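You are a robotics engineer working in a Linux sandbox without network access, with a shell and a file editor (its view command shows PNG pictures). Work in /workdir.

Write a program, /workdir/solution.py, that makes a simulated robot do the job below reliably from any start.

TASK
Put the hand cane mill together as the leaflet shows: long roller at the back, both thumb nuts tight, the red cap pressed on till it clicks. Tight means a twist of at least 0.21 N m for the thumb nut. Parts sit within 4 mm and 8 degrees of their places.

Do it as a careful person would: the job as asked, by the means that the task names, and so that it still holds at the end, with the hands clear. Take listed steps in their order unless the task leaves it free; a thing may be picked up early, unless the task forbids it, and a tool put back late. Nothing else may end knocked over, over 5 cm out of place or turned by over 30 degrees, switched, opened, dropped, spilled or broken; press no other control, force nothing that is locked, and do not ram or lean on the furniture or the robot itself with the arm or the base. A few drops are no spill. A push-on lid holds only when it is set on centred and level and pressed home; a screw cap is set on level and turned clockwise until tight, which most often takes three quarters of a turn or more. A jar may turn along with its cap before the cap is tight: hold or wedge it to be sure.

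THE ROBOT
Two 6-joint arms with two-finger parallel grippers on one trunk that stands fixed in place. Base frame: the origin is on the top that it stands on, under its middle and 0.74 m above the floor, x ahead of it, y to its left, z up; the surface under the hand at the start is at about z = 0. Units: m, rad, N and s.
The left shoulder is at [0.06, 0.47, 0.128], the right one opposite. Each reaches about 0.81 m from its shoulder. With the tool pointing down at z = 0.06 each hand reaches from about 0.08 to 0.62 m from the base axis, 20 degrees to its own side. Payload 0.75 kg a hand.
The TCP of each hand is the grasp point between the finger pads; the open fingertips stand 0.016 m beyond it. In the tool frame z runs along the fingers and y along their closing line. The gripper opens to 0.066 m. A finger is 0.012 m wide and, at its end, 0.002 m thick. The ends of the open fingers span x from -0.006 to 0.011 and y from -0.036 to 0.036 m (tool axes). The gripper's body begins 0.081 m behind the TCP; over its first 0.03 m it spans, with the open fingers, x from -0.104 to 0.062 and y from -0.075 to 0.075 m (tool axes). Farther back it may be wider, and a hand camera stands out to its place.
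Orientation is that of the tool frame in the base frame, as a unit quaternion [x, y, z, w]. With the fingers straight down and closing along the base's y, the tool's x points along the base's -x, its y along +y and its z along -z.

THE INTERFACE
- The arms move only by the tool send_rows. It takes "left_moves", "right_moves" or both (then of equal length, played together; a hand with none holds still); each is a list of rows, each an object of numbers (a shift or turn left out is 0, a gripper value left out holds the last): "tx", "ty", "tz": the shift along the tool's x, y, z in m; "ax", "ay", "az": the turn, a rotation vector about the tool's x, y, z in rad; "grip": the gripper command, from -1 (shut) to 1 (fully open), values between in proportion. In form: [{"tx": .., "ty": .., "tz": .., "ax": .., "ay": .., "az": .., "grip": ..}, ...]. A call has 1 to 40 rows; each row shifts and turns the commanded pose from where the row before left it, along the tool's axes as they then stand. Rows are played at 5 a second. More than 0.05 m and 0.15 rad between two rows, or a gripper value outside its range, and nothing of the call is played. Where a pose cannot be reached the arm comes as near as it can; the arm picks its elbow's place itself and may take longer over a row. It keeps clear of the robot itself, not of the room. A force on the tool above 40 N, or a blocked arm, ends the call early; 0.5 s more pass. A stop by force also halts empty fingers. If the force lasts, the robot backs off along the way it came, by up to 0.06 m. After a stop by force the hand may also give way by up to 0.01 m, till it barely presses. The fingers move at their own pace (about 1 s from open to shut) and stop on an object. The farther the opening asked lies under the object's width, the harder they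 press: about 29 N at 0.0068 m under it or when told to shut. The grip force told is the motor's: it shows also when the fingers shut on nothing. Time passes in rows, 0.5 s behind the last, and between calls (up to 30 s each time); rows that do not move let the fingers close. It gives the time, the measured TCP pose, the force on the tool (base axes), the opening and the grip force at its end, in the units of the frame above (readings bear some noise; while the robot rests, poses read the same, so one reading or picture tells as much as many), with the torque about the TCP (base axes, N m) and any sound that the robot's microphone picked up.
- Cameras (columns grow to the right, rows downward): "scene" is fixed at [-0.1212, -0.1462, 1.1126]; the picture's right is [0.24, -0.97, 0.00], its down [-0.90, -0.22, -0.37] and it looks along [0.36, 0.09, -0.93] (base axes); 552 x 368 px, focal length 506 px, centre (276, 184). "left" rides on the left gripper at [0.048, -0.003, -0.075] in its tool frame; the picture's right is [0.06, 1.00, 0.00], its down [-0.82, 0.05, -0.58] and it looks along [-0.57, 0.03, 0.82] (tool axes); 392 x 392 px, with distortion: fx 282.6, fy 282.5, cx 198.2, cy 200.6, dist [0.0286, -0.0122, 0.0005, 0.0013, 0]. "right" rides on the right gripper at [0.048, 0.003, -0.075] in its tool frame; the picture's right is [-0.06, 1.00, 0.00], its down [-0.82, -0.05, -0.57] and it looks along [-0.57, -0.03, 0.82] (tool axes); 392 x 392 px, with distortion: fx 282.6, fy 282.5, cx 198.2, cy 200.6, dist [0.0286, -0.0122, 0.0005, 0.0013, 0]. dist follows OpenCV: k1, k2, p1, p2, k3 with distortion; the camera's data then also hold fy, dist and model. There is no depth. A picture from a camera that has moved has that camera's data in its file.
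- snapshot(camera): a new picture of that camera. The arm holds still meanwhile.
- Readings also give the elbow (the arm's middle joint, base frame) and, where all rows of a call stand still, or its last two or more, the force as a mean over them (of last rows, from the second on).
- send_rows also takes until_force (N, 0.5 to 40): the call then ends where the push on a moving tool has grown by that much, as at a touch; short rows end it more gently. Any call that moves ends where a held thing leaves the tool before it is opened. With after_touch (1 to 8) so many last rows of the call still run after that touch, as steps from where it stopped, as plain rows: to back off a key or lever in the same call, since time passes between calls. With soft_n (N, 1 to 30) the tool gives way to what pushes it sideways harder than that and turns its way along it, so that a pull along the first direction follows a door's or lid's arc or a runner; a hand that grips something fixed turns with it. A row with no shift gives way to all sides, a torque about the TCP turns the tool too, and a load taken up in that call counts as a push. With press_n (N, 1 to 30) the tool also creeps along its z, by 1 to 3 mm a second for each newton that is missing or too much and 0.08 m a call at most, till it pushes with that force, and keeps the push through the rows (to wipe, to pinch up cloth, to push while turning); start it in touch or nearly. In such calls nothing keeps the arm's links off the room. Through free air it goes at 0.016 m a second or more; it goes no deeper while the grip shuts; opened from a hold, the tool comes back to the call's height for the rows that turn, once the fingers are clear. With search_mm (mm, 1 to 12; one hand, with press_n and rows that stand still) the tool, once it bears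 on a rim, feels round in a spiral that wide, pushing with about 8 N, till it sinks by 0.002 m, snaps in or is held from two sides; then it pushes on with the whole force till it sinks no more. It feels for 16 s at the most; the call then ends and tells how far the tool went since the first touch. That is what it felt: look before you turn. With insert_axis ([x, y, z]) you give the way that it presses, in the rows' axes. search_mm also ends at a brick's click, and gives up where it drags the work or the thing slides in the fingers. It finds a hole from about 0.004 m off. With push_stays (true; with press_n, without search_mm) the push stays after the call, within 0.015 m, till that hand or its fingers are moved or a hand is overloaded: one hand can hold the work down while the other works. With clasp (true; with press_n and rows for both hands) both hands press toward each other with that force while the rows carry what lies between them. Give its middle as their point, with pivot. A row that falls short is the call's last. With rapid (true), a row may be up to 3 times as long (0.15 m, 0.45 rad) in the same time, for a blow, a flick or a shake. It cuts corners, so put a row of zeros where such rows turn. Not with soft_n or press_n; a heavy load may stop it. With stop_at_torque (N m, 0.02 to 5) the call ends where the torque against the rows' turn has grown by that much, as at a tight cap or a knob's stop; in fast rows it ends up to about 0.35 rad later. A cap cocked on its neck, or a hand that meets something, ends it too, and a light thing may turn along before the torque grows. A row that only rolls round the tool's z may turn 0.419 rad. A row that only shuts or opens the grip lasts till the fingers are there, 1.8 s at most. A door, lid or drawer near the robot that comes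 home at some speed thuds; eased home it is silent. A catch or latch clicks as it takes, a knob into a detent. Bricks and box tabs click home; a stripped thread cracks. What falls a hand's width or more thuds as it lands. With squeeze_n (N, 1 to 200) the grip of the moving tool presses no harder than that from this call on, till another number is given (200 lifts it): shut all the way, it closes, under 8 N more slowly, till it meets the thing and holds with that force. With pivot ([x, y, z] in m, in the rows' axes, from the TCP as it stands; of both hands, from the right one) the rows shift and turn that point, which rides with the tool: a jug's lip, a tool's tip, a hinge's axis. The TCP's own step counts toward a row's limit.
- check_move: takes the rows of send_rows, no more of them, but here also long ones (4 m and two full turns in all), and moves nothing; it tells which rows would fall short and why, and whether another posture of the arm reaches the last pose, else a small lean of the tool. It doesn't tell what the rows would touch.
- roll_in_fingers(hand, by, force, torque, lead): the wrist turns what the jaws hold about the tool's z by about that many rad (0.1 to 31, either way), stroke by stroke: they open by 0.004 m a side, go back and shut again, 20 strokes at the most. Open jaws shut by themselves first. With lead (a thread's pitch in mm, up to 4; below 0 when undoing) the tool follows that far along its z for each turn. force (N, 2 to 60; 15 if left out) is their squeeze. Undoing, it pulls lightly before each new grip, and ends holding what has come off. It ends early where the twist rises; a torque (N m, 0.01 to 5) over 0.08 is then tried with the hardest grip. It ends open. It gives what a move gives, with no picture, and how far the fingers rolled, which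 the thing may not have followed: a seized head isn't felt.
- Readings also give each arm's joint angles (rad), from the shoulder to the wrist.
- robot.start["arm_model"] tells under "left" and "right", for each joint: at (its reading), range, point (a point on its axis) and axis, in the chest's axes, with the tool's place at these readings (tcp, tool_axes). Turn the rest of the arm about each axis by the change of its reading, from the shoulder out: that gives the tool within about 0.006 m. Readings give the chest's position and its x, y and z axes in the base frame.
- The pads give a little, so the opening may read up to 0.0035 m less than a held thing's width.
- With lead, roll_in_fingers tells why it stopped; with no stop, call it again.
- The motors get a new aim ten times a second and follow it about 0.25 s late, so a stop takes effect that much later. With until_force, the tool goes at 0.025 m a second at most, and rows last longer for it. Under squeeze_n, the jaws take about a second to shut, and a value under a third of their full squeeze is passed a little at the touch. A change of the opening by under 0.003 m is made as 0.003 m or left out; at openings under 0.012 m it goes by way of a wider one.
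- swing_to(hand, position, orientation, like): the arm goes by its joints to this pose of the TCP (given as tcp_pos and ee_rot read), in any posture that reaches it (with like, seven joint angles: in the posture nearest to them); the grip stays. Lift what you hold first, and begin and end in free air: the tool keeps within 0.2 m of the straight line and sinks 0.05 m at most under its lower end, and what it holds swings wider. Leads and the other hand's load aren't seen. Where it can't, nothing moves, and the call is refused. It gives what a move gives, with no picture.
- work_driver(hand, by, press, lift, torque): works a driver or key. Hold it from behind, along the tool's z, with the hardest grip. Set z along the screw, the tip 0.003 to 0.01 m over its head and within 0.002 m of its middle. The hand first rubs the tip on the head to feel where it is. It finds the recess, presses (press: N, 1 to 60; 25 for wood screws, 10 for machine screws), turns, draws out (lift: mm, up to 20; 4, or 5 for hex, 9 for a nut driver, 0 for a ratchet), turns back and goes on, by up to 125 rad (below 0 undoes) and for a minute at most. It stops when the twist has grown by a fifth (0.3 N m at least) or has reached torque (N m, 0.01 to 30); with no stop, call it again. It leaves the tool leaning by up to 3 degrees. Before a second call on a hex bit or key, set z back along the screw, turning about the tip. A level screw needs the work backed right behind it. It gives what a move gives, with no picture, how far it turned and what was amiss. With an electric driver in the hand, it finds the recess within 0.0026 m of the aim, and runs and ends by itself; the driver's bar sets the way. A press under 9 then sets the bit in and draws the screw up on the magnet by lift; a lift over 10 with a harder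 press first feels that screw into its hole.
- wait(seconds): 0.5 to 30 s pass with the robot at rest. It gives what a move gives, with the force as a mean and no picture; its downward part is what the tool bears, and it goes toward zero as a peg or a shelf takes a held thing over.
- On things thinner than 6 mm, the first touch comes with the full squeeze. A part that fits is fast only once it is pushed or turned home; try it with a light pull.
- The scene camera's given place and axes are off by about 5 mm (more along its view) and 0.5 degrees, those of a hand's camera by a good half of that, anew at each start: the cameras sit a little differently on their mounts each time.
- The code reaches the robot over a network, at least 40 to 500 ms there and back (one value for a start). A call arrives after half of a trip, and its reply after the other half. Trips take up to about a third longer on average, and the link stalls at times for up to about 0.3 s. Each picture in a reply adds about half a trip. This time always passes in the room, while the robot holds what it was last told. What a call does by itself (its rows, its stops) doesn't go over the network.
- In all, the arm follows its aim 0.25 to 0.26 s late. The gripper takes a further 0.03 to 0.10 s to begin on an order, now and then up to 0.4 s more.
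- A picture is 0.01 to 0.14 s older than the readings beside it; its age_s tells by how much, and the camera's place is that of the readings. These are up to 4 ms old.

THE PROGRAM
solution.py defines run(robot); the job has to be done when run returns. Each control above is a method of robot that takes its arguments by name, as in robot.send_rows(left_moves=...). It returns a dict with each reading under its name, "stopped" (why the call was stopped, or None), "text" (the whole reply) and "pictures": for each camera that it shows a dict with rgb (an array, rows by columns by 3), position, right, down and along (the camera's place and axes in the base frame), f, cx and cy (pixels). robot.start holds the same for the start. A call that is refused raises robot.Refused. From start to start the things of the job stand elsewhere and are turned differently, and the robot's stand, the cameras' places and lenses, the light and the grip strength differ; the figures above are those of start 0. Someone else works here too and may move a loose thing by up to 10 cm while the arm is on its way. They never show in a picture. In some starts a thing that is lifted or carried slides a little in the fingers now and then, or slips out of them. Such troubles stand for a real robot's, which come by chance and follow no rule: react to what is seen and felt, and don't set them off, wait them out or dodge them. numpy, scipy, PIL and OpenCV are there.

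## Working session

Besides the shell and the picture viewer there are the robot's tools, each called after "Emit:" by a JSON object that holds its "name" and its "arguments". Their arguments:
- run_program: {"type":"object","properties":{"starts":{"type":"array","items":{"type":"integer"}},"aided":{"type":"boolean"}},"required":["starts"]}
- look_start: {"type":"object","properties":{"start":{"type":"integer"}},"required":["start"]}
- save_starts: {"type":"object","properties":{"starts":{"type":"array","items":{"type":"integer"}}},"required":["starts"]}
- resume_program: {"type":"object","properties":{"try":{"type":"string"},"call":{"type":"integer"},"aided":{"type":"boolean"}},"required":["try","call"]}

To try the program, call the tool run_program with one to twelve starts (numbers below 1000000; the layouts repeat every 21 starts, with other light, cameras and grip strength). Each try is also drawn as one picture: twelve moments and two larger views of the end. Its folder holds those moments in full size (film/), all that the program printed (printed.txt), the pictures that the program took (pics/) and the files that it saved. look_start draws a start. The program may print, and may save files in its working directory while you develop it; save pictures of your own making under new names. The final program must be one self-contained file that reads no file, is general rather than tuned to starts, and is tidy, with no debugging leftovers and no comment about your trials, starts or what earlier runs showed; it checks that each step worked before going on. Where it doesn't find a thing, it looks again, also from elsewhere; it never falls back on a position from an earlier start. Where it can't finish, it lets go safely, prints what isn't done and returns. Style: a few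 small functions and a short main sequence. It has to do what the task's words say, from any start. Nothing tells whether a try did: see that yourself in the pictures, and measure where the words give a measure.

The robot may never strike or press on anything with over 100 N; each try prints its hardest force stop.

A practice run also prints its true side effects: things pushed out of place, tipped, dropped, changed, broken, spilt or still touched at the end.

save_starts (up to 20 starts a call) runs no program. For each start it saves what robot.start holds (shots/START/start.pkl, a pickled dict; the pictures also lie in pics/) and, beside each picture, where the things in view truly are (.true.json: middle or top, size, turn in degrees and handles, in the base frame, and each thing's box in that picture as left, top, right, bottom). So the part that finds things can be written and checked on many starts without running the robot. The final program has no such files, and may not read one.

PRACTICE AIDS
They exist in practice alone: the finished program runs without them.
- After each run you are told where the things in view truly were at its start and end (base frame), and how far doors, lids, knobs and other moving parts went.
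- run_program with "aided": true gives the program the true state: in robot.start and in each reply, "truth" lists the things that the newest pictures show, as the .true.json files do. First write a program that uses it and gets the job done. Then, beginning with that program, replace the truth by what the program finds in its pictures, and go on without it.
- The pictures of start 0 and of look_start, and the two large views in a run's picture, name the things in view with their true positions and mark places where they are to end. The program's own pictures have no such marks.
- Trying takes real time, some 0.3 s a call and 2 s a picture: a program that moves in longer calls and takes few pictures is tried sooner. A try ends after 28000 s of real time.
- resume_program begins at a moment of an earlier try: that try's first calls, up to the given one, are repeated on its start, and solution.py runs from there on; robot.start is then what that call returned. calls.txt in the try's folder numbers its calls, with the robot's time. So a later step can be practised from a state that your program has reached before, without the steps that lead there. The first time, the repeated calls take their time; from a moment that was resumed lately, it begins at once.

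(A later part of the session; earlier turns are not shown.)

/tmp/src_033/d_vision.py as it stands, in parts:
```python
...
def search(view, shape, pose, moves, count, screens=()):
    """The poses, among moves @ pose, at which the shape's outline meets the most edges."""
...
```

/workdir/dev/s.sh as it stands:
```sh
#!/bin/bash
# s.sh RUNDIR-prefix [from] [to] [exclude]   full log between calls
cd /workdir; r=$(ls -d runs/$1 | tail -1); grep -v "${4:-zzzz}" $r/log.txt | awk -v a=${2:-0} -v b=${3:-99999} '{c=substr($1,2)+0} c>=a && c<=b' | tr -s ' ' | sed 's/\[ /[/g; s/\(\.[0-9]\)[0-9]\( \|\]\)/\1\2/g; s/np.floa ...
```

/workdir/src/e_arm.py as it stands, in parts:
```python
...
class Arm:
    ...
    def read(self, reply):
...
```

```bash
cd /workdir; ls -ld --time-style=full-iso runs/03[4-9]*; W=150 dev/s.sh 038_start29 34 999 'ROBOT\|LOAD'; echo; W=150 dev/s.sh 039_start31 36 999 'ROBOT\|LOAD\|MILL'
```

```text
drwxr-xr-x 6 agent agent 4096 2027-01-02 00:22:55.491170892 +0000 runs/037_start22
drwxr-xr-x 6 agent agent 4096 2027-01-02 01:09:59.823290018 +0000 runs/038_start29
drwxr-xr-x 6 agent agent 4096 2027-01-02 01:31:16.247343855 +0000 runs/039_start31
c34 #8 at [-1.6 0.2 26.1] F [-0.1 1.5 -0.6] strain -1.1 -0.7 T(0 11 131) t0
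c36 #9 MILL 0.8 183 [0.0 -0.6 -0.7 -0.1 -0.0 -0.0]
c36 #10 SEEN [1.4 1.2 25.4 0.6 -0.1 0.3 ]
c36 #10 at [1.8 -1.2 25.3] F [-1.1 -3.1 -2.5] strain 0 0 T(3 14 129) t0
c37 #10 at [-0.6 -0.8 23.6] F [0.4 1. -0.4] strain 0.0 0 T(1 12 127) t0
c38 #10 at [0.2 0.9 22.2 ] F [-0.3 1.7 1.3] strain 0.3 -0.3 T(-0 13 126) t0
c39 #10 at [0.0 0.7 21.3 ] F [-0.2 1.2 -0.9] strain -0.3 -0.1 T(1 13 125) t0
c40 #10 at [0.0 0.7 20.9] F [-0.5 0.8 -0.8] strain 0.5 0.7 T(1 13 125) t0
c41 #10 at [-0.1 1.2 20.4] F [-0.1 0.5 0. ] strain 1.4 1.3 T(-1 12 124) t0
c42 #10 at [-0.2 1.3 20.1] F [-0.3 1.1 0.1] strain 2.3 2.1 T(-1 12 124) t0
c43 #10 at [-0.3 1.7 19.0] F [0.2 0. -0.4] strain 2.1 2.1 T(-1 12 123) t0
c44 #10 at [-0.4 1.5 18.1] F [-0.1 0.5 -0.6] strain 2.2 2.3 T(-1 12 122) t0
c45 #10 at [-0.3 1.6 15.6 ] F [0.1 0.1 -0.1] strain 2.4 2.3 T(-1 12 119) t1
c46 #10 at [-0.3 1.8 14.7 ] F [-0.6 0.6 -0.8] strain 2.3 2.5 T(-2 12 118) t0
c47 #10 at [-0.6 1.8 12.6] F [0.1 -0.2 0. ] strain 1.6 1.5 T(-1 12 116) t1
c48 #10 at [-0.4 1.4 11.7] F [-0.4 0.8 -1.2] strain 1.4 1.7 T(-1 12 115) t1
c49 #10 at [-0.6 2.1 10.0] F [-1.4 -0.4 0.8] strain 1.6 1.1 T(-1 12 114) t0
c50 #10 at [-0.6 1.5 8.3] F [0.3 0.2 0. ] strain 0.7 0.5 T(-1 12 112) t0
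c51 #10 at [-0.7 1.4 7.7] F [-0.4 0.3 1.7] strain 1.8 1.0 T(-1 12 111) t0
c52 #10 at [-0.7 1.5 7.3] F [-0.9 -0.2 2. ] strain 2.7 1.7 T(-1 12 111) t0
c53 #10 at [-0.7 1.3 6.9] F [-1.2 0.2 1.3] strain 3.1 2.4 T(-1 12 110) t1
c54 #10 at [-0.7 1.4 6.5] F [-1.7 0. 2.1] strain 4.1 3.1 T(-1 12 110) t1
c55 #10 at [-0.8 1.6 4.9] F [0. 0.2 1.7] strain 3.4 2.6 T(-1 12 109) t1
c56 #10 at [-0.7 1.5 3.7] F [-0.8 -1.1 1.2] strain 3.1 2.5 T(-1 12 107) t2
c57 #10 at [-0.7 1.5 3.5] F [-1.5 -1.7 8.3] strain 6.9 3.4 T(-1 12 107) t2
c58 #11 MILL 0.7 411 [0.2 0.1 0.2 0.0 0. 0.0]
c58 #12 SEEN [-1.6 -0.5 3.2 0.4 -2.0 0.0]
c58 #12 PECK plate [0. 0.] IN [-0.6 1.5 3.2] T(-1 12 107) t2
c61 #13 MILL 0.7 497 [-0.4 -0.4 -0.8 -0.2 0. -0.1]
c61 #14 RESULT plate 0.5 [-1.0 -0.8 2.8 -0.4 -1.4 0.0] [([-0.5, 12.2, 107.0], 0, 2)]
c61 #14 END 1508.6

c36 #8 at [1.6 1.8 32.5] F [3.4 9.9 -2. ] strain 1.5 2.3 T(-1 12 135) t1
c37 #8 at [-1.3 0.3 28.8] F [3.5 8.4 -1. ] strain 2.2 2.6 T(-0 9 131) t1
c38 #8 at [0.1 -0.6 28.3] F [2.9 7.1 -1.6] strain 2.6 3.2 T(1 11 131) t1
c39 #8 stirred 1.2
c39 #8 at [-0.7 -1.7 27.2] F [0.1 1.2 -3.8] strain 0.7 2.1 T(2 10 130) t1
c40 #8 at [0.3 0.6 28.2] F [0.8 1.4 -2.8] strain 3.1 4.2 T(-0 11 131) t1
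c41 #8 stirred 1.8
c41 #8 at [0.8 0.4 28.9] F [2.4 6.1 -1.6] strain 1.4 2.0 T(0 12 132) t1
c42 #8 at [-0.1 -0.8 27.4] F [1.6 0.5 -3.9] strain 0.1 1.6 T(1 11 130) t1
c43 #8 at [0.2 0.8 27.8] F [-0.3 1.8 -3.4] strain 1.8 3.1 T(-0 11 130) t1
c44 #8 at [-0.0 0.7 27.3] F [1.5 3.2 -2.6] strain 2.7 3.7 T(-0 10 130) t1
c45 #8 stirred 2.4
c46 #10 SEEN [2.5 -1.4 22.5 0.4 0.3 0.2]
c46 #10 at [-1.3 -2.5 22.5] F [-1.2 -3.2 -4.8] strain 0 0 T(2 10 126) t1
c47 #10 at [-0.0 0.7 24.0] F [-1.4 -3.6 -4. ] strain 0.0 0 T(-1 12 128) t1
c48 #10 at [0.6 1.8 24.7] F [2.1 4.5 -0.2] strain 3.3 1.8 T(-2 12 128) t2
c49 #10 stirred 1.2
c49 #10 at [-0.7 -0.4 22.6] F [-0.9 -3.9 -3.3] strain -0.0 -0.3 T(-0 11 126) t1
c50 #10 at [0.3 0.9 23.0] F [1.1 2.1 -1. ] strain 2.4 1.2 T(-1 12 127) t1
c51 #10 at [0.5 0.8 23.1] F [1.7 3.3 -2.2] strain 3.1 2.4 T(-1 12 127) t2
c52 #10 stirred 1.8
c52 #10 at [-0.3 0.7 21.5] F [0.1 2.9 -3.3] strain 1.1 0.8 T(-1 11 125) t1
c53 #10 at [-0.7 0.8 21.7] F [0.6 5.2 0.8] strain 4.0 2.1 T(-1 11 125) t1
c54 #10 stirred 2.4
c54 #10 at [-0.8 0.2 23.3] F [-1.8 -4.4 -3.6] strain 1.4 1.2 T(-1 11 127) t1
c55 #10 at [1.2 0.1 23.2] F [-1.4 -2.7 -2.1] strain 3.0 2.3 T(0 13 127) t2
c56 #10 stirred 3
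c56 #10 at [0.1 0.2 22.0] F [-0.3 -0.1 -3.1] strain 1.4 1.0 T(-1 12 126) t1
c57 #10 at [0.2 0.2 22.1] F [-1.3 -2.9 -4.2] strain 2.2 2.2 T(-1 12 126) t1
c58 #10 at [0.2 0.2 22.1] F [-1.1 -1.6 -2. ] strain 4.1 3.3 T(-1 12 126) t1
c59 #12 SEEN [-0.3 0.3 22.0 1.3 -0.3 0.0]
c59 #12 PECK plate [0. 0.] stuck [0.3 0.3 22.0] T(-1 12 126) t1
c60 #12 at [-1.1 -0.1 27.3] F [-2.4 -5.8 -5.7] strain 0 0 T(-0 11 131) t0
c62 #14 SEEN [-0.2 -0.1 25.9 0.1 -0.0 -0.1]
c62 #14 at [-0.0 0.2 25.9] F [2.2 4.4 -0.6] strain 0 0 T(0 12 130) t0
c63 #14 at [0.3 -0.6 25.5] F [-1.3 -4.1 -2.9] strain 0.0 0 T(0 12 129) t1
c64 #14 at [0.3 0.2 25.7] F [1.5 4.6 0.2] strain 2.5 1.3 T(0 12 129) t0
c65 #14 at [0.0 -0.4 25.1] F [0.1 1.1 -2. ] strain 2.1 1.8 T(0 12 129) t0
c66 #14 at [-0.7 0.6 22.6] F [1.1 2.7 -1.3] strain 1.0 0.3 T(-1 11 126) t0
c67 #14 at [-0.1 0.2 21.9] F [1. 4.3 -0.4] strain 1.8 0.8 T(0 12 126) t0
c68 #14 at [0.1 -0.1 20.1] F [1.5 4.2 -0.2] strain 1.2 0.1 T(0 12 124) t0
c69 #14 at [0.1 -0.1 19.9] F [0.3 2.4 -1.7] strain 1.5 1.0 T(0 12 124) t0
c70 #14 at [0.2 0.3 19.7] F [1. 3.5 -1.1] strain 2.6 1.9 T(0 12 124) t0
c71 #14 at [-0.0 -0.5 17.4] F [1.9 4.4 -1.2] strain 1.4 0.7 T(0 12 121) t0
c72 #14 at [0.2 -0.2 8.8] F [-3.2 -9.1 4.5] strain -3.1 -6.0 T(0 12 113) t1
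c73 #14 at [0.3 -0.1 8.8] F [-1.2 -5.1 7.9] strain -0.6 -4.9 T(0 12 113) t1
c74 #14 at [0.3 -0.1 8.8] F [-1.3 -4.3 7.5] strain 0.3 -3.8 T(0 12 113) t1
c75 #14 at [0.0 0.5 8.8] F [-0.1 0.1 14.6] strain 4.3 -2.7 T(-1 12 113) t1
c76 #14 at [0.1 0.5 8.8] F [1.3 1. 14.8] strain 5.4 -1.6 T(-1 12 113) t1
c77 #16 SEEN [-1.1 0.2 8.9 -0.1 -0.4 0.2 ]
c77 #16 PECK plate [0. 0.] IN [0.1 1.1 8.9] T(-1 12 113) t1
c77 #16 ROCK 0 0 [([-39.7, -0.9, 73.0], 285, 0), ([40.4, -1.1, 73.0], 15, 0)] [([-1.4, 23.1, 91.0], 270, 0)]
c78 #16 at [-0.2 -0.4 12.6] F [0.7 1.2 -6.6] strain 0 0 T(1 11 116) t1
c79 #16 at [0.2 1.0 12.5] F [-1.3 -1.8 -1.2] strain 0.0 0 T(-1 12 117) t1
c80 #16 at [0.2 1.1 12.2] F [0.2 -0.4 0.4] strain 1.4 0.8 T(-1 12 116) t1
c81 #16 at [0.3 1.3 11.5] F [0.1 -0.8 -0.9] strain 1.3 1.2 T(-1 12 116) t1
c82 #16 at [0.3 1.3 11.1] F [-0.9 -1.3 -1.3] strain 1.9 1.9 T(-1 12 115) t1
c83 #16 at [0.0 1.2 10.2] F [0. 0. -0.3] strain 2.5 2.1 T(-1 12 114) t1
c84 #16 at [0.0 1.2 10.0] F [0.5 2.7 8.7] strain 7.0 3.0 T(-1 12 114) t1
c85 #16 stirred 1.2
c85 #16 at [-0.3 0.1 8.6] F [-0.7 -2.7 1. ] strain 1.4 0.5 T(-0 11 113) t2
c86 #16 at [-0.0 0.6 6.6] F [0.4 1.3 0.6] strain 0.3 -0.4 T(0 12 110) t2
c87 #16 at [-0.1 0.7 4.6] F [0.8 1. 0.2] strain -0.7 -1.3 T(-0 11 109) t2
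c88 #16 at [0.1 0.6 3.9] F [0.6 1. 1.8] strain 0.3 -0.9 T(-0 11 108) t2
c89 #16 at [0.2 0.8 3.5] F [0.7 1.3 6.7] strain 3.0 -0.2 T(-1 12 107) t2
c90 #16 at [0.3 0.8 3.5] F [1.4 4.3 8.2] strain 4.7 0.9 T(-1 12 107) t2
c91 #16 at [0.3 0.8 3.5] F [1.4 3.1 9.5] strain 6.3 2.0 T(-1 12 107) t2
c92 #18 SEEN [-2.7 0.1 3.4 -0.0 2.1 0.0]
c95 #20 RESULT plate 0.6 [-1.7 0.0 2.4 -0.2 2.4 0.0] [([0.0, 12.0, 107.0], 0, 2)]
c95 #20 END 1497.8
```

```bash
cd /workdir; python3 - <<'E'
import glob,re,collections,numpy as np
S=collections.defaultdict(list)
for f in sorted(glob.glob('/workdir/runs/032_start*/log.txt')):
    L=open(f).read().split('\n'); down=False
    for l in L:
        m=re.search(r'===== (.*) t\d',l)
        if m: name=m[1]
        if '  down' in l: down=True
        m=re.search(r'SEEN \[(.*)\]',l)
        if m and down:
            v=[float(x) for x in m[1].split()]; down=False
            S[name].append(round(v[2]+(abs(v[4])*1.83 if name=='plate' else 0)))
for k,v in S.items(): print(k,sorted(collections.Counter(v).items()))
E
```

```text
cup [(0, 4), (1, 7), (10, 1), (13, 1), (19, 2)]
bush [(-2, 1), (-1, 5), (0, 22), (1, 4), (3, 1), (4, 1), (5, 1), (6, 5), (7, 1), (8, 4), (9, 1), (10, 16), (11, 20), (12, 60), (13, 69), (14, 32), (15, 2), (16, 3), (18, 3), (19, 1), (21, 1), (23, 2), (25, 2), (26, 6), (27, 4), (28, 3)]
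short roller [(0, 4), (1, 7), (2, 8), (3, 2), (8, 1), (12, 1), (15, 2), (16, 1), (17, 2), (18, 4), (19, 6), (20, 17), (23, 1), (24, 1), (57, 1), (60, 1), (61, 1), (64, 1), (66, 1), (68, 1)]
long roller [(1, 6), (2, 3), (3, 1), (9, 1), (16, 1), (19, 3), (20, 1)]
spacer [(-2, 2), (-1, 6), (0, 8), (1, 3), (58, 1), (61, 1), (66, 1), (70, 1), (89, 2), (90, 2), (91, 1), (92, 2), (94, 2)]
plate [(-1, 1), (0, 2), (1, 2), (2, 1), (4, 1), (5, 2), (6, 2), (7, 3), (8, 11), (9, 1), (10, 26), (11, 22), (12, 13), (13, 2), (14, 2), (15, 7), (20, 1), (21, 4), (22, 1), (23, 6), (24, 12), (25, 17), (26, 9), (27, 20), (28, 3), (29, 2), (30, 5), (31, 2), (32, 1), (35, 1), (36, 2), (37, 1), (41, 1), (48, 1), (49, 1), (51, 1), (52, 1), (59, 3), (60, 1), (61, 3), (63, 1), (66, 1)]
nut [(8, 4), (9, 10), (13, 4), (14, 6), (15, 14), (16, 7), (18, 1), (19, 1), (25, 2), (26, 1), (28, 2)]
drive gear [(1, 1), (2, 1), (3, 5), (4, 1), (42, 2), (43, 7), (44, 2), (45, 1), (46, 1), (50, 1), (56, 1), (62, 1)]
gear [(0, 1), (2, 2), (3, 7), (4, 66), (5, 73), (6, 18), (7, 8), (9, 4), (10, 1), (11, 1), (12, 1), (13, 1), (16, 5), (17, 30), (18, 12), (19, 2), (20, 1), (22, 1), (24, 1), (27, 2), (28, 6), (29, 4), (30, 1)]
crank [(0, 1), (2, 2), (3, 1), (16, 1)]
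cap [(1, 1), (6, 1), (7, 1), (8, 7), (9, 9), (10, 10), (12, 5), (13, 3), (14, 17), (15, 6), (16, 4), (17, 3), (18, 2), (19, 3), (22, 1), (23, 1), (24, 1), (28, 1), (30, 1)]
```

```bash
cd /workdir; wc -l src/*; cat src/e_arm.py
```

```text
   83 src/a_geometry.py
  166 src/b_shapes.py
   90 src/c_parts.py
  184 src/d_vision.py
  209 src/e_arm.py
  188 src/f_bench.py
  192 src/g_finding.py
  173 src/h_explore.py
  134 src/i_plan.py
  307 src/j_hands.py
  263 src/k_job.py
 1989 total


# ---------------------------------------------------------------- arms

LINKS = np.array([[0, 0, 0], [60, 0, 300], [0, 0, 300], [0, 0, 0], [0, 0, 0], [0, 0, 200]])
AXES = np.eye(3)[[2, 1, 1, 2, 1, 2]]
LOWEST = np.array([-2.9, -1.7, 0.42, -2.9, 0.3, -2.9])
HIGHEST = np.array([2.9, 1.15, 2.95, 2.9, 2.14, 2.9])
OPEN = 66
PAD = np.array([3, 0, 13])


def swivel(turn):
    """A turn about the tool's x and y that leaves the fingertips where they are."""
    return frame(PAD, (*turn, 0)) @ frame(-PAD)


class Arm:
    """One arm. Its poses are true ones; the offsets of its joint readings and their friction are allowed for."""

    def __init__(self, robot, side):
        self.robot, self.side = robot, side
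        self.shoulder = np.array([60, 470 if side == 'left' else -470, 128])
        self.zero, self.shift, self.way, self.clicks = np.zeros(6), np.zeros(3), np.ones(6), 0
        self.read(robot.start)
        self.aim, self.drift = self.pose, np.zeros(6)
        self.mount = inv(self.pose) @ camera_pose(robot.start['pictures'][side])
        self.held = self.grasp = self.first_grasp = self.bumped = None

    def chain(self, angles):
        """The frames of the six joints, and of the tool."""
        poses = [frame(self.shoulder)]
        for angle, axis, link in zip(angles, AXES, LINKS):
            poses.append(poses[-1] @ frame(turn=axis * angle))
            poses[-1][:3, 3] += poses[-1][:3, :3] @ link
        return poses

    def forward(self, angles):
        return self.chain(angles)[-1]

    def solve(self, pose):
        """Joint angles for a tool pose, elbow up; None beyond the arm's length."""
        wrist = pose[:3, 3] - LINKS[5, 2] * pose[:3, 2] - self.shoulder
        upper, fore, kink = norm(LINKS[1]), LINKS[2, 2], np.arctan2(LINKS[1, 0], LINKS[1, 2])
        cosine = (wrist @ wrist - upper ** 2 - fore ** 2) / (2 * upper * fore)
        if abs(cosine) > 1:
            return None
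        bend, waist = np.arccos(cosine), np.arctan2(wrist[1], wrist[0])
        lift = np.arctan2(norm(wrist[:2]), wrist[2]) - np.arctan2(fore * np.sin(bend), upper + fore * cosine) - kink
        rest = inv(spin(waist) @ frame(turn=(0, lift + bend + kink, 0))) @ pose
        return np.array([waist, lift, bend + kink, np.arctan2(rest[1, 2], rest[0, 2]), tilt_of(rest),
                         np.arctan2(rest[2, 1], -rest[2, 0])])

    def base_room(self, pose):
        """How far the hand is from the zone round the arm's own base that the robot keeps it out of."""
        points = apply(pose, [(0, 39, -94), (0, -39, -94), (0, 31, -33), (0, -31, -33)]) - [*self.shoulder[:2], 52]
        return (norm(np.maximum(points, [-np.inf, -np.inf, 0]), axis=1) - [152, 152, 142, 142]).min()

    def reaches(self, pose, margin=0):
        angles = self.solve(pose)
        return (angles is not None and ((angles > LOWEST + margin) & (angles < HIGHEST - margin)).all()
                and self.base_room(pose) > 0)

    @property
    def joints(self):
        return self.angles + self.zero

    @property
    def pose(self):
        return self.forward(self.joints)

    @property
    def load(self):
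        """The pose of the thing in the fingers."""
        return self.pose @ self.grasp

    @property
    def holding(self):
        return self.held is not None and self.width > self.held.hold.width - 6

    @property
    def lowest(self):
        return min(apply(pose, shape.points)[:, 2].min() for shape, pose in self.bodies(self.joints))

    def camera(self, angles, errors):
        """Where the camera is at the given readings if joints, shoulder and camera are off by further errors."""
        return frame(errors[6:9]) @ self.forward(angles + self.zero + errors[:6]) @ swivel(errors[9:]) @ self.mount

    def correct(self, errors):
        self.zero, self.mount = self.zero + errors[:6], swivel(errors[9:]) @ self.mount
        self.shift, self.shoulder, self.aim = self.shift + errors[6:9], self.shoulder + errors[6:9], frame(errors[6:9]) @ self.aim

    def read(self, reply):
        pose = frame(np.array(reply[self.side + '_tcp_pos']) * 1000 + self.shift,
                     Rotation.from_quat(reply[self.side + '_ee_rot']).as_rotvec())
        self.angles = self.solve(pose)
        self.width = reply[self.side + '_grip_width'] * 1000
        self.force, self.twist = np.array(reply[self.side + '_contact_force']), reply[self.side + '_torque'][2]
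        self.clicks += any(sound in str(reply.get('heard')) for sound in ('click', 'snap'))
        self.reply = reply

    def lag(self, angles, way):
        """How far each joint's aim must lead the joint to move it the given way, against weight and friction."""
        poses = self.chain(angles)
        elbow, wrist, tool = (apply(inv(poses[1]), poses[k][:3, 3])[0] / 1000 for k in (2, 3, 6))
        load = 0.9 * elbow + wrist + 0.5 * tool
        sag = np.array([0, -23 * load, -16 * (wrist + 0.5 * tool - 1.5 * elbow), 0, -20 * (tool - wrist), 0])
        friction = np.array([2.3, 4 + 12 * abs(load), 7.3, 2.3, 3.8, 2])
        return (sag + way * friction) / 1000 + self.drift

    def send(self, aims, **options):
        """Plays rows through the given aims of the tool. False if the robot stopped short."""
        first = gap(self.aim, aims[0])
        count = int(max(norm(first[:3]) / 40, norm(first[3:5]) / 0.1)) + 1
        aims = [self.aim @ nudge(first * k / count) for k in range(1, count)] + aims
        for batch in (aims[k:k + 40] for k in range(0, len(aims), 40)):
            steps = np.round([gap(a, b) * [.001, .001, .001, 1, 1, 1] for a, b in zip([self.aim, *batch], batch)], 8)
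            rows = [dict(zip(('tx', 'ty', 'tz', 'ax', 'ay', 'az'), step)) for step in steps.tolist()]
            self.read(self.robot.send_rows(**{self.side + '_moves': rows}, **options))
            self.aim = batch[-1]
            if self.reply['stopped'] or 'out of reach' in self.reply['text']:
                self.rezero()
                return False
        return True

    def rezero(self):
        """Gives the robot a known aim that leaves the arm where it is."""
        self.aim, self.drift = self.forward(self.angles + self.lag(self.angles, 0) - self.drift), np.zeros(6)
        self.read(self.robot.swing_to(hand=self.side, position=((self.aim[:3, 3] - self.shift) / 1000).tolist(),
                                      orientation=Rotation.from_matrix(self.aim[:3, :3]).as_quat().tolist(),
                                      like=self.reply[self.side + '_joint angles']))

    def follow(self, path, pace=30, free=True):
        """Moves through joint angles at about pace mm a row. In free air it learns from where it ends."""
        here, lead, aims = self.joints, self.solve(self.aim) - self.angles, []
        moved = np.zeros(6, bool)
        for there in path:
            change = there - here
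            rows = int(max(norm(gap(self.forward(here), self.forward(there))[:3]) / pace,
                           abs(change).sum() / (0.004 * pace))) + 1
            turning = (change * self.way > 4e-4) | (abs(change) > 15e-4)
            moved |= turning
            self.way = np.where(turning, np.sign(change), self.way)
            for k in range(1, rows + 1):
                angles = np.where(moved, here + change * k / rows - self.zero, self.angles)
                aims.append(self.forward(angles + np.where(moved, self.lag(angles, self.way), lead)))
            here = there
        self.play(aims)
        if free:
            self.drift += 0.4 * moved * (self.solve(self.aim) - self.angles - self.lag(self.angles, self.way))

    def creep(self, poses, pace):
        """Shifts the aim by as much as some near poses are from the tool, so that a push that it has is kept."""
        here, aim, aims = self.joints, self.solve(self.aim), []
        for pose in poses:
            there, rows = self.line(pose, pose)[0], int(norm((pose - self.forward(here))[:3, 3]) / pace) + 1
            way = np.where(abs(there - here) > 3e-4, np.sign(there - here), self.way)
            aim = aim + self.lag(there, way) - self.lag(here, self.way)
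            aims += [self.forward(aim + (there - here) * k / rows) for k in range(1, rows + 1)]
            aim, here, self.way = aim + there - here, there, way
        self.play(aims)

    def play(self, aims):
        if not self.send(aims + 2 * aims[-1:]):
            raise Trouble('the %s arm stopped short' % self.side)

    def line(self, goal, start=None):
        """Joint angles along the straight way to a pose."""
        start = self.pose if start is None else start
        step = gap(start, goal)
        count = int(max(norm(step[:3]) / 15, norm(step[3:]) / 0.1)) + 1
        path = [self.solve(start @ nudge(step * k / count)) for k in range(1, count + 1)]
        if any(angles is None for angles in path):
            raise Trouble('a pose is out of reach')
        return path

    def move(self, goal, pace=8, free=True):
        self.follow(self.line(goal), pace, free)

    def roll(self, by, step, **options):
        """Turns the wrist alone, clockwise as seen from behind it. False if the robot stopped short."""
        count = int(abs(by) / step) + 1
        return self.send([self.aim @ spin(by * k / count) for k in range(1, count + 1)], **options)

    def press(self, newtons):
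        """Pushes straight down for some seconds, and eases off."""
        self.read(self.robot.send_rows(**{self.side + '_moves': [{}] * 20}, press_n=newtons,
                                       insert_axis=(-self.pose[2, :3]).tolist()))
        log('  PRESS', newtons, self.force, self.pose[:3, 3])
        self.rezero()

    def grip(self, width, newtons=200):
        row = {'grip': float(np.clip(2 * width / OPEN - 1, -1, 1))}
        self.read(self.robot.send_rows(**{self.side + '_moves': [row]}, squeeze_n=newtons))

    def bodies(self, angles, width=None):
        """The arm's links and its load as (shape, pose)."""
        poses = self.chain(angles)
        parts = [(hand(round(width or self.width)), poses[6]), (UPPER_ARM, poses[2] @ frame(-LINKS[1])),
                 (FOREARM, poses[3] @ frame(-LINKS[2]))]
        return parts + [(self.held.shape, poses[6] @ self.grasp)] if self.held else parts

    def view(self, picture, pose):
        return View(picture, pose @ self.mount, [(Shape(*fingers(self.width)), pose)])

    def look(self):
        view = self.view(self.robot.snapshot(camera=self.side)['pictures'][self.side], self.pose)
        view.arm, view.angles = self, self.angles
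        return view
```

```bash
cd /workdir; cat src/j_hands.py
```

```text
# ---------------------------------------------------------------- looking closely

def square_hole(top):
    return Shape(rod((13, 0), (13, top), cue=UNSEEN), rod((1, 0), (1, 1)), marks=[(square(10.5, top), DARK)])


def square_end(top):
    corners = [(np.array([corner, corner * [1, 1, 0] + [0, 0, 88]]), ANY) for corner in square(10, top - 1)]
    return Shape(Solid(np.r_[square(9.9, 87), square(9.9, top - 1), square(8, top)]), marks=[(square(9, top), ANY), *corners])


# The turns to try, as step and end in degrees: first for a part's outline, then for its square alone.
UNSURE_TURNS = {'plate': (180, 360), 'gear': (10, 30), 'drive gear': (10, 30)}
SQUARES = {'gear': (square_hole(15), 30), 'drive gear': (square_hole(24), 30),
           'short roller': (square_end(104), 5), 'long roller': (square_end(128.5), 5)}
SLIDES = np.array([nudge((x, 0, z, 0, swing * DEG, 0)) for x in range(-5, 6) for z in np.arange(-4.5, 17, 1.5)
                   for swing in np.arange(-6, 6.1, 1.5)])


def sight(bench, arm, thing, span, sigma):
    """Corrects a loose thing's pose from a new picture; the first one also settles which way it is turned."""
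    view, screens, unsure = arm.look(), bench.standing(thing), not (thing.known or thing.swings)
    guesses = turns(thing.pose, *UNSURE_TURNS[thing.name]) if unsure and thing.name in UNSURE_TURNS else [thing.pose]
    found = max((refit(view, thing.shape, guess, span, sigma, screens) for guess in guesses), key=lambda found: found.quality)
    log('SIGHT', thing.name, round(found.quality, 2), found.count, found.pose[:3, 3] - thing.pose[:3, 3])
    if found.quality < (0.3 if thing.name in ROLLERS else 0.36):
        thing.give_up()
    thing.pose, thing.known = found.pose, True
    if unsure and thing.name in SQUARES:
        shape, step = SQUARES[thing.name]
        log('SQUARE', np.array([evidence([view], shape, pose, screens) for pose in turns(thing.pose, step, 90)]).round(1))
        thing.pose = max(turns(thing.pose, step, 90), key=lambda pose: evidence([view], shape, pose, screens))


def check_load(bench, arm, view):
    """Corrects where the thing sits in the fingers, in which it may slide and swing. False if that doesn't show."""
    thing, pad, screens = arm.held, arm.pose @ frame(PAD), bench.standing()
    if not arm.holding:
        raise Trouble('the %s left the fingers' % thing.name)

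    def refine(guess, swing=0):
        start = pad @ frame(turn=(0, swing * DEG, 0)) @ inv(pad) @ guess
        return fit([view], thing.shape, guess, (1.2, .3, 1.2, .01, .1 if arm.bumped else .03, .03), pad, start, (4, 3, 2, 2), screens)

    def merit(other):
        change = gap(pad, other.pose @ inv(found.pose) @ pad)
        return other.quality - 0.003 * norm(change[:3]) - 0.005 * min(30, norm(change[3:]) / DEG)

    found = refine(arm.pose @ arm.first_grasp)
    if arm.bumped:
        other = max((refine(arm.pose @ arm.first_grasp, swing) for swing in (-7, 7)), key=merit)
        found = other if other.quality > found.quality + 0.03 else found
    for good, swings in ((0.6, range(-26, 27, 13)), (0.45, range(-91, 92, 13))):
        if found.quality < good:
            hinges = [pad @ frame(turn=(0, swing * DEG, 0)) for swing in swings]
            other = max((refine(guess) for hinge in hinges for guess in search(
                view, thing.shape, hinge @ inv(pad) @ arm.load, hinge @ SLIDES @ inv(hinge), 3, screens)), key=merit)
            log('  alt', round(found.quality, 2), round(other.quality, 2), gap(pad, other.pose @ inv(found.pose) @ pad) / UNITS)
            if merit(other) > found.quality + 0.06:
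                found, arm.first_grasp = other, inv(arm.pose) @ other.pose
    log('LOAD', thing.name, round(found.quality, 2), gap(pad, found.pose @ inv(arm.load) @ pad) / UNITS, round(arm.width, 1))
    arm.grasp = inv(arm.pose) @ found.pose
    return found.quality > 0.38


def check_mill(bench, arm, view, span):
    """Corrects where the mill stands, if enough of it shows."""
    screens = [(thing.shape, arm.load if thing is arm.held else thing.pose) for thing in bench.things
               if not thing.fitted and thing is not bench.foot]
    found = refit(view, bench.mill(), bench.foot.pose, span, (2, 2, 1.5, .008, .008, .008), screens)
    log('MILL', round(found.quality, 2), found.count, gap(bench.foot.pose, found.pose) / UNITS)
    if found.count > 80:
        if found.quality < 0.3:
            bench.foot.give_up()
        bench.move_mill(found.pose)


def astray(arm, seat):
    """How far the load is from a seat, along the base's axes."""
    return (arm.load - seat)[:3, 3]


def watch(bench, arm, place, span=10):
    """Looks at the load and at the mill, and tells how far the load is from its place."""
    view = arm.look()
    check_mill(bench, arm, view, span)
    shown, end = check_load(bench, arm, view), bench.foot.pose @ place @ inv(arm.grasp)
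    log('SEEN', gap(bench.foot.pose @ place, arm.load) / UNITS)
    if not (shown and arm.reaches(end) and clearance(arm.bodies(arm.solve(end))[:3], bench.standing() + FIXTURES) > -2):
        raise Trouble('the %s has shifted too far in the fingers' % arm.held.name)
    return astray(arm, bench.foot.pose @ place)


# ---------------------------------------------------------------- taking

def approach(bench, plan, goal):
    """Brings an open hand over the thing, and plans anew if that turns out to stand otherwise than was thought."""
    for _ in range(4):
        arm, thing = plan.arm, plan.thing
        log('PLAN', thing.name, arm.side, round(plan.cost, 1), 'lean', round(180 - tilt_of(plan.grasp) / DEG), thing.middle)
        before = thing.pose
        bench.park(bench.other(arm))
        arm.grip(opening(thing, 34))
        bench.travel(arm, above(thing.pose @ plan.grip, 50))
        sight(bench, arm, thing, 25, (6, 6, 1.5, .012, .012, .1))
        if norm(thing.pose[:3, 3] - before[:3, 3]) < 10 and norm(gap(before, thing.pose)[3:]) < 5 * DEG:
            return plan
        plan = plan_move(bench, thing, goal)
        if not plan.arm:
            break
    raise Trouble('no way to take the %s to its place' % thing.name)


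def close_on(bench, plan):
    """Lowers the fingers round the thing, checking where it is on the way, and shuts them."""
    arm, thing = plan.arm, plan.thing
    arm.grip(opening(thing, 14))
    clear = min(40, thing.top - apply(thing.pose @ plan.grip, PAD)[2] + 11)
    for height, pace, sigma in ((clear, 10, 2), (0, 4, 1)):
        arm.move(above(thing.pose @ plan.grip, height), pace)
        sight(bench, arm, thing, 8, (sigma, sigma, 1.2, .007, .007, .04))
    for tries_left in (2, 1, 0):
        miss = gap(frame(PAD), inv(arm.pose) @ thing.pose @ plan.grip @ frame(PAD))
        if norm(miss[:3]) < 1.3 or not tries_left:
            break
        arm.move(thing.pose @ plan.grip, 2)
    log('miss', miss / UNITS)
    miss *= [1, 0, 1, 0, 1, not thing.hold.flats]
    arm.held, arm.grasp = thing, frame(PAD) @ nudge(miss) @ frame(-PAD) @ plan.grasp
    arm.first_grasp, arm.bumped = arm.grasp, False
    arm.grip(0)


def lift_clear(bench, arm):
    """Raises the hand straight up till its load is well free of everything."""
    rise = next((rise for rise in range(0, 150, 10)
                 if clearance([(arm.held.shape, above(arm.load, rise))], bench.standing()) > 0), 0)
    arm.move(above(arm.pose, rise + 35), 6, free=False)


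def take(bench, plan, goal):
    """Picks a thing up; a roller that lies swings upright between the fingers. Returns the plan that was followed."""
    plan = approach(bench, plan, goal)
    arm, thing = plan.arm, plan.thing
    close_on(bench, plan)
    if thing.swings:
        arc = [hinged(thing, plan.grasp, part) for part in np.linspace(0, 1, 10)]
        arm.grip(0, newtons=6)
        arm.follow([angles for a, b in zip(arc, arc[1:]) for angles in arm.line(b, a)], 5, free=False)
        arm.grip(0)
    lift_clear(bench, arm)
    check_load(bench, arm, arm.look())
    if thing.name in ROLLERS and arm.width > thing.hold.width + 1:
        raise Trouble('the fingers hold the roller by its corners')
    return plan


# ---------------------------------------------------------------- placing

STIFFNESS = 2.5
STIRS = 1.2, 1.8, 2.4, 3
PECKS = np.r_[np.zeros((2, 2)), circle(1.5, 0, sides=4)[[0, 2, 1, 3], :2]]


def steered(arm, shift, turn):
    """The tool's pose once the wrist alone, whose joints stick least, has shifted the load sideways and turned it."""
    wrist = apply(arm.pose, -LINKS[5])
    x, y, z = arm.load[:3, 3] - wrist
    return frame(wrist, ((turn * x - shift[1]) / z, (shift[0] + turn * y) / z, turn)) @ frame(-wrist) @ arm.pose


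def sink(arm, seat, step, steer):
    """Lowers the load by a step, steering it over the seat if asked to. Tells by how much it fell short."""
    height = arm.load[2, 3] - step
    goal = steered(arm, -astray(arm, seat), yaw_of(seat @ inv(arm.load))) if steer else arm.pose
    arm.creep([above(goal, height - (goal @ arm.grasp)[2, 3])], 3)
    return arm.load[2, 3] - height


def stir(arm, radius):
    """Moves the load round a small circle, twisting it to and fro. Tells how far it sank."""
    height, twist = arm.load[2, 3], min(0.03, 0.6 / arm.held.shape.radius) * 2 / radius
    ring = circle(radius, 0, sides=8)[:, :2]
    arm.creep([steered(arm, (x, y), twist * x * y) for x, y in (*ring, ring[0], (0, 0))], 1.3)
    arm.bumped = True
    return height - arm.load[2, 3]


def lower(arm, seat, ledges, depth, end=-6, mouth=np.inf):
    """Lowers the load to a height over its seat; False if it comes to stand before that.

    Down to the mouth it is steered. Near ledges and under depth it goes in short steps; over depth it is stirred where it catches.
    """
    lag, ease, stirs, caught = 0, None, 0, np.inf
    while (height := astray(arm, seat)[2]) > end:
        strain = 0 if ease is None else lag + (arm.force[2] - ease) / STIFFNESS
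        log('  at', astray(arm, seat), 'F', arm.force, 'strain', round(strain, 1), round(lag, 1), true_of(arm))
        if strain < (2.6 if height > depth else 5):
            step = np.clip(height - max([depth] + [ledge + 2.5 for ledge in ledges if ledge < height + 3.5]), 1.1, 8)
            lag += sink(arm, seat, step, height > mouth + 0.5)
            if ease is None or step > 3 and lag < 2:
                lag, ease = 0, arm.force[2]
            continue
        stirs, caught = stirs * (height > caught - 3), height
        if height < depth or stirs == len(STIRS):
            return False
        lag -= stir(arm, STIRS[stirs])
        log('  stirred', STIRS[stirs])
        lag, stirs = min(lag, 1.4 - (arm.force[2] - ease) / STIFFNESS), stirs + 1
    return True


def insert(bench, arm, place, ledges, depth=4):
    """Works the load down to within depth of its place on the foot, or till it clicks; the last ledge is the mouth."""
    at, clicks = np.array([0, 0, ledges[0]]), arm.clicks
    for aside in PECKS:
        aimed, guided = frame((*aside, 0)) @ place, at[2] + 8 < ledges[-1]
        arm.move(frame(at * [guided, guided, 1] + [0, 0, 8]) @ bench.foot.pose @ aimed @ inv(arm.grasp), 3, not arm.bumped)
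        if lower(arm, bench.foot.pose @ aimed, ledges, depth, ledges[-1] + 4, ledges[-1]):
            watch(bench, arm, place)
            lower(arm, bench.foot.pose @ aimed, ledges, depth, mouth=ledges[-1])
        at = watch(bench, arm, place)
        log('PECK', arm.held.name, aside, 'IN' if at[2] < depth else 'stuck', at, true_of(arm))
        if at[2] < depth or arm.clicks > clicks:
            return
    raise Trouble('the %s does not go in' % arm.held.name)


def let_go(arm):
    """Opens the fingers and draws them up past the thing, which it returns."""
    thing, pose = arm.held, arm.load
    arm.grip(opening(thing, 8))
    thing.pose, thing.known, arm.held = pose, False, None
    arm.move(above(arm.pose, min(45, thing.top - arm.lowest + 15)), 5, free=False)
    return thing


def set_down(bench, arm, seat):
    """Puts the load on the table."""
    bench.travel(arm, above(seat, 16) @ inv(arm.grasp))
    check_load(bench, arm, arm.look())
    arm.move(above(seat, 9) @ inv(arm.grasp), 3)
    lower(arm, seat, [], 12, mouth=3)
    thing = let_go(arm)
    sight(bench, arm, thing, 15, (3, 3, 2, .02, .02, .05))


def put_aside(bench, arm):
    """Sets the load down on the free spot that is easiest to get to: upright if it can, else as it hangs."""
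    lift_clear(bench, arm)
    check_load(bench, arm, arm.look())
    thing, obstacles, spots = arm.held, bench.standing() + FIXTURES, free_spots(bench, arm.held)[:20]
    for attitude in (np.eye(4), arm.load):
        seats = [resting(thing.shape, spin(turn * DEG) @ attitude, spot) for spot in spots for turn in range(0, 360, 30)]
        plan = cheapest(Plan(effort(arm, [above(seat, 7) @ inv(arm.grasp)], 40, opening(thing, 8), obstacles), seat=seat)
                        for seat in roomy(bench, thing, seats))
        if plan.cost < np.inf:
            bench.park(bench.other(arm))
            return set_down(bench, arm, plan.seat)
    raise Trouble('no room to put the %s down' % thing.name)


def shift(bench, thing, goal):
    """Moves a loose thing to a goal on the table."""
    log('SHIFT', thing.name, thing.middle)
    plan = plan_move(bench, thing, goal)
    if not plan.arm:
        raise Trouble('no way to move the %s' % thing.name)
    plan = take(bench, plan, goal)
    set_down(bench, plan.arm, plan.seat)


def make_room(bench, thing):
    """Moves the neighbour that is most in the way of taking a thing, if there is one; True if so."""
    neighbours = [other for other in bench.loose() if other is not thing and norm(other.middle - thing.middle) < 150]
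    costs = [cheapest(takings(bench, thing, other)).cost for other in neighbours]
    if not neighbours or min(costs) + 6 >= cheapest(takings(bench, thing)).cost:
        return False
    neighbour = neighbours[np.argmin(costs)]
    shift(bench, neighbour, on_table(bench, [spot for spot in free_spots(bench, neighbour) if norm(spot - thing.middle) > 130][:6]))
    return True


def hand_over(bench, thing, goal, limit):
    """Stands a thing where it is easier to take on, or first lays it down where it can be stood up; True if it can."""
    spots = free_spots(bench, thing)
    stop = stopover(bench, thing, [on_table(bench, [spot]) for spot in spots[:12]], goal, limit - 3)
    if not stop and limit == np.inf and (thing.upturned or thing.lying and not thing.swings):
        stops = [on_its_side(bench, spot, turn * DEG) for spot in spots[:5] for turn in range(0, 360, 45)]
        stop = stopover(bench, thing, stops, on_table(bench, spots[:3]), limit)
    if stop:
        shift(bench, thing, stop)
    return bool(stop)


def fetch(bench, things, goal):
    """Takes the handiest of some things, after moving it or a neighbour if that is needed. Returns the plan."""
    for _ in range(5):
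        plan = cheapest(plan_move(bench, thing, goal) for thing in things)
        if plan.cost < 20 or not (make_room(bench, plan.thing) or hand_over(bench, plan.thing, goal, plan.cost)):
            if plan.arm:
                return take(bench, plan, goal)
            break
    plan.thing.lost = True
    raise Trouble('no way to take the %s to its place' % plan.thing.name)
```

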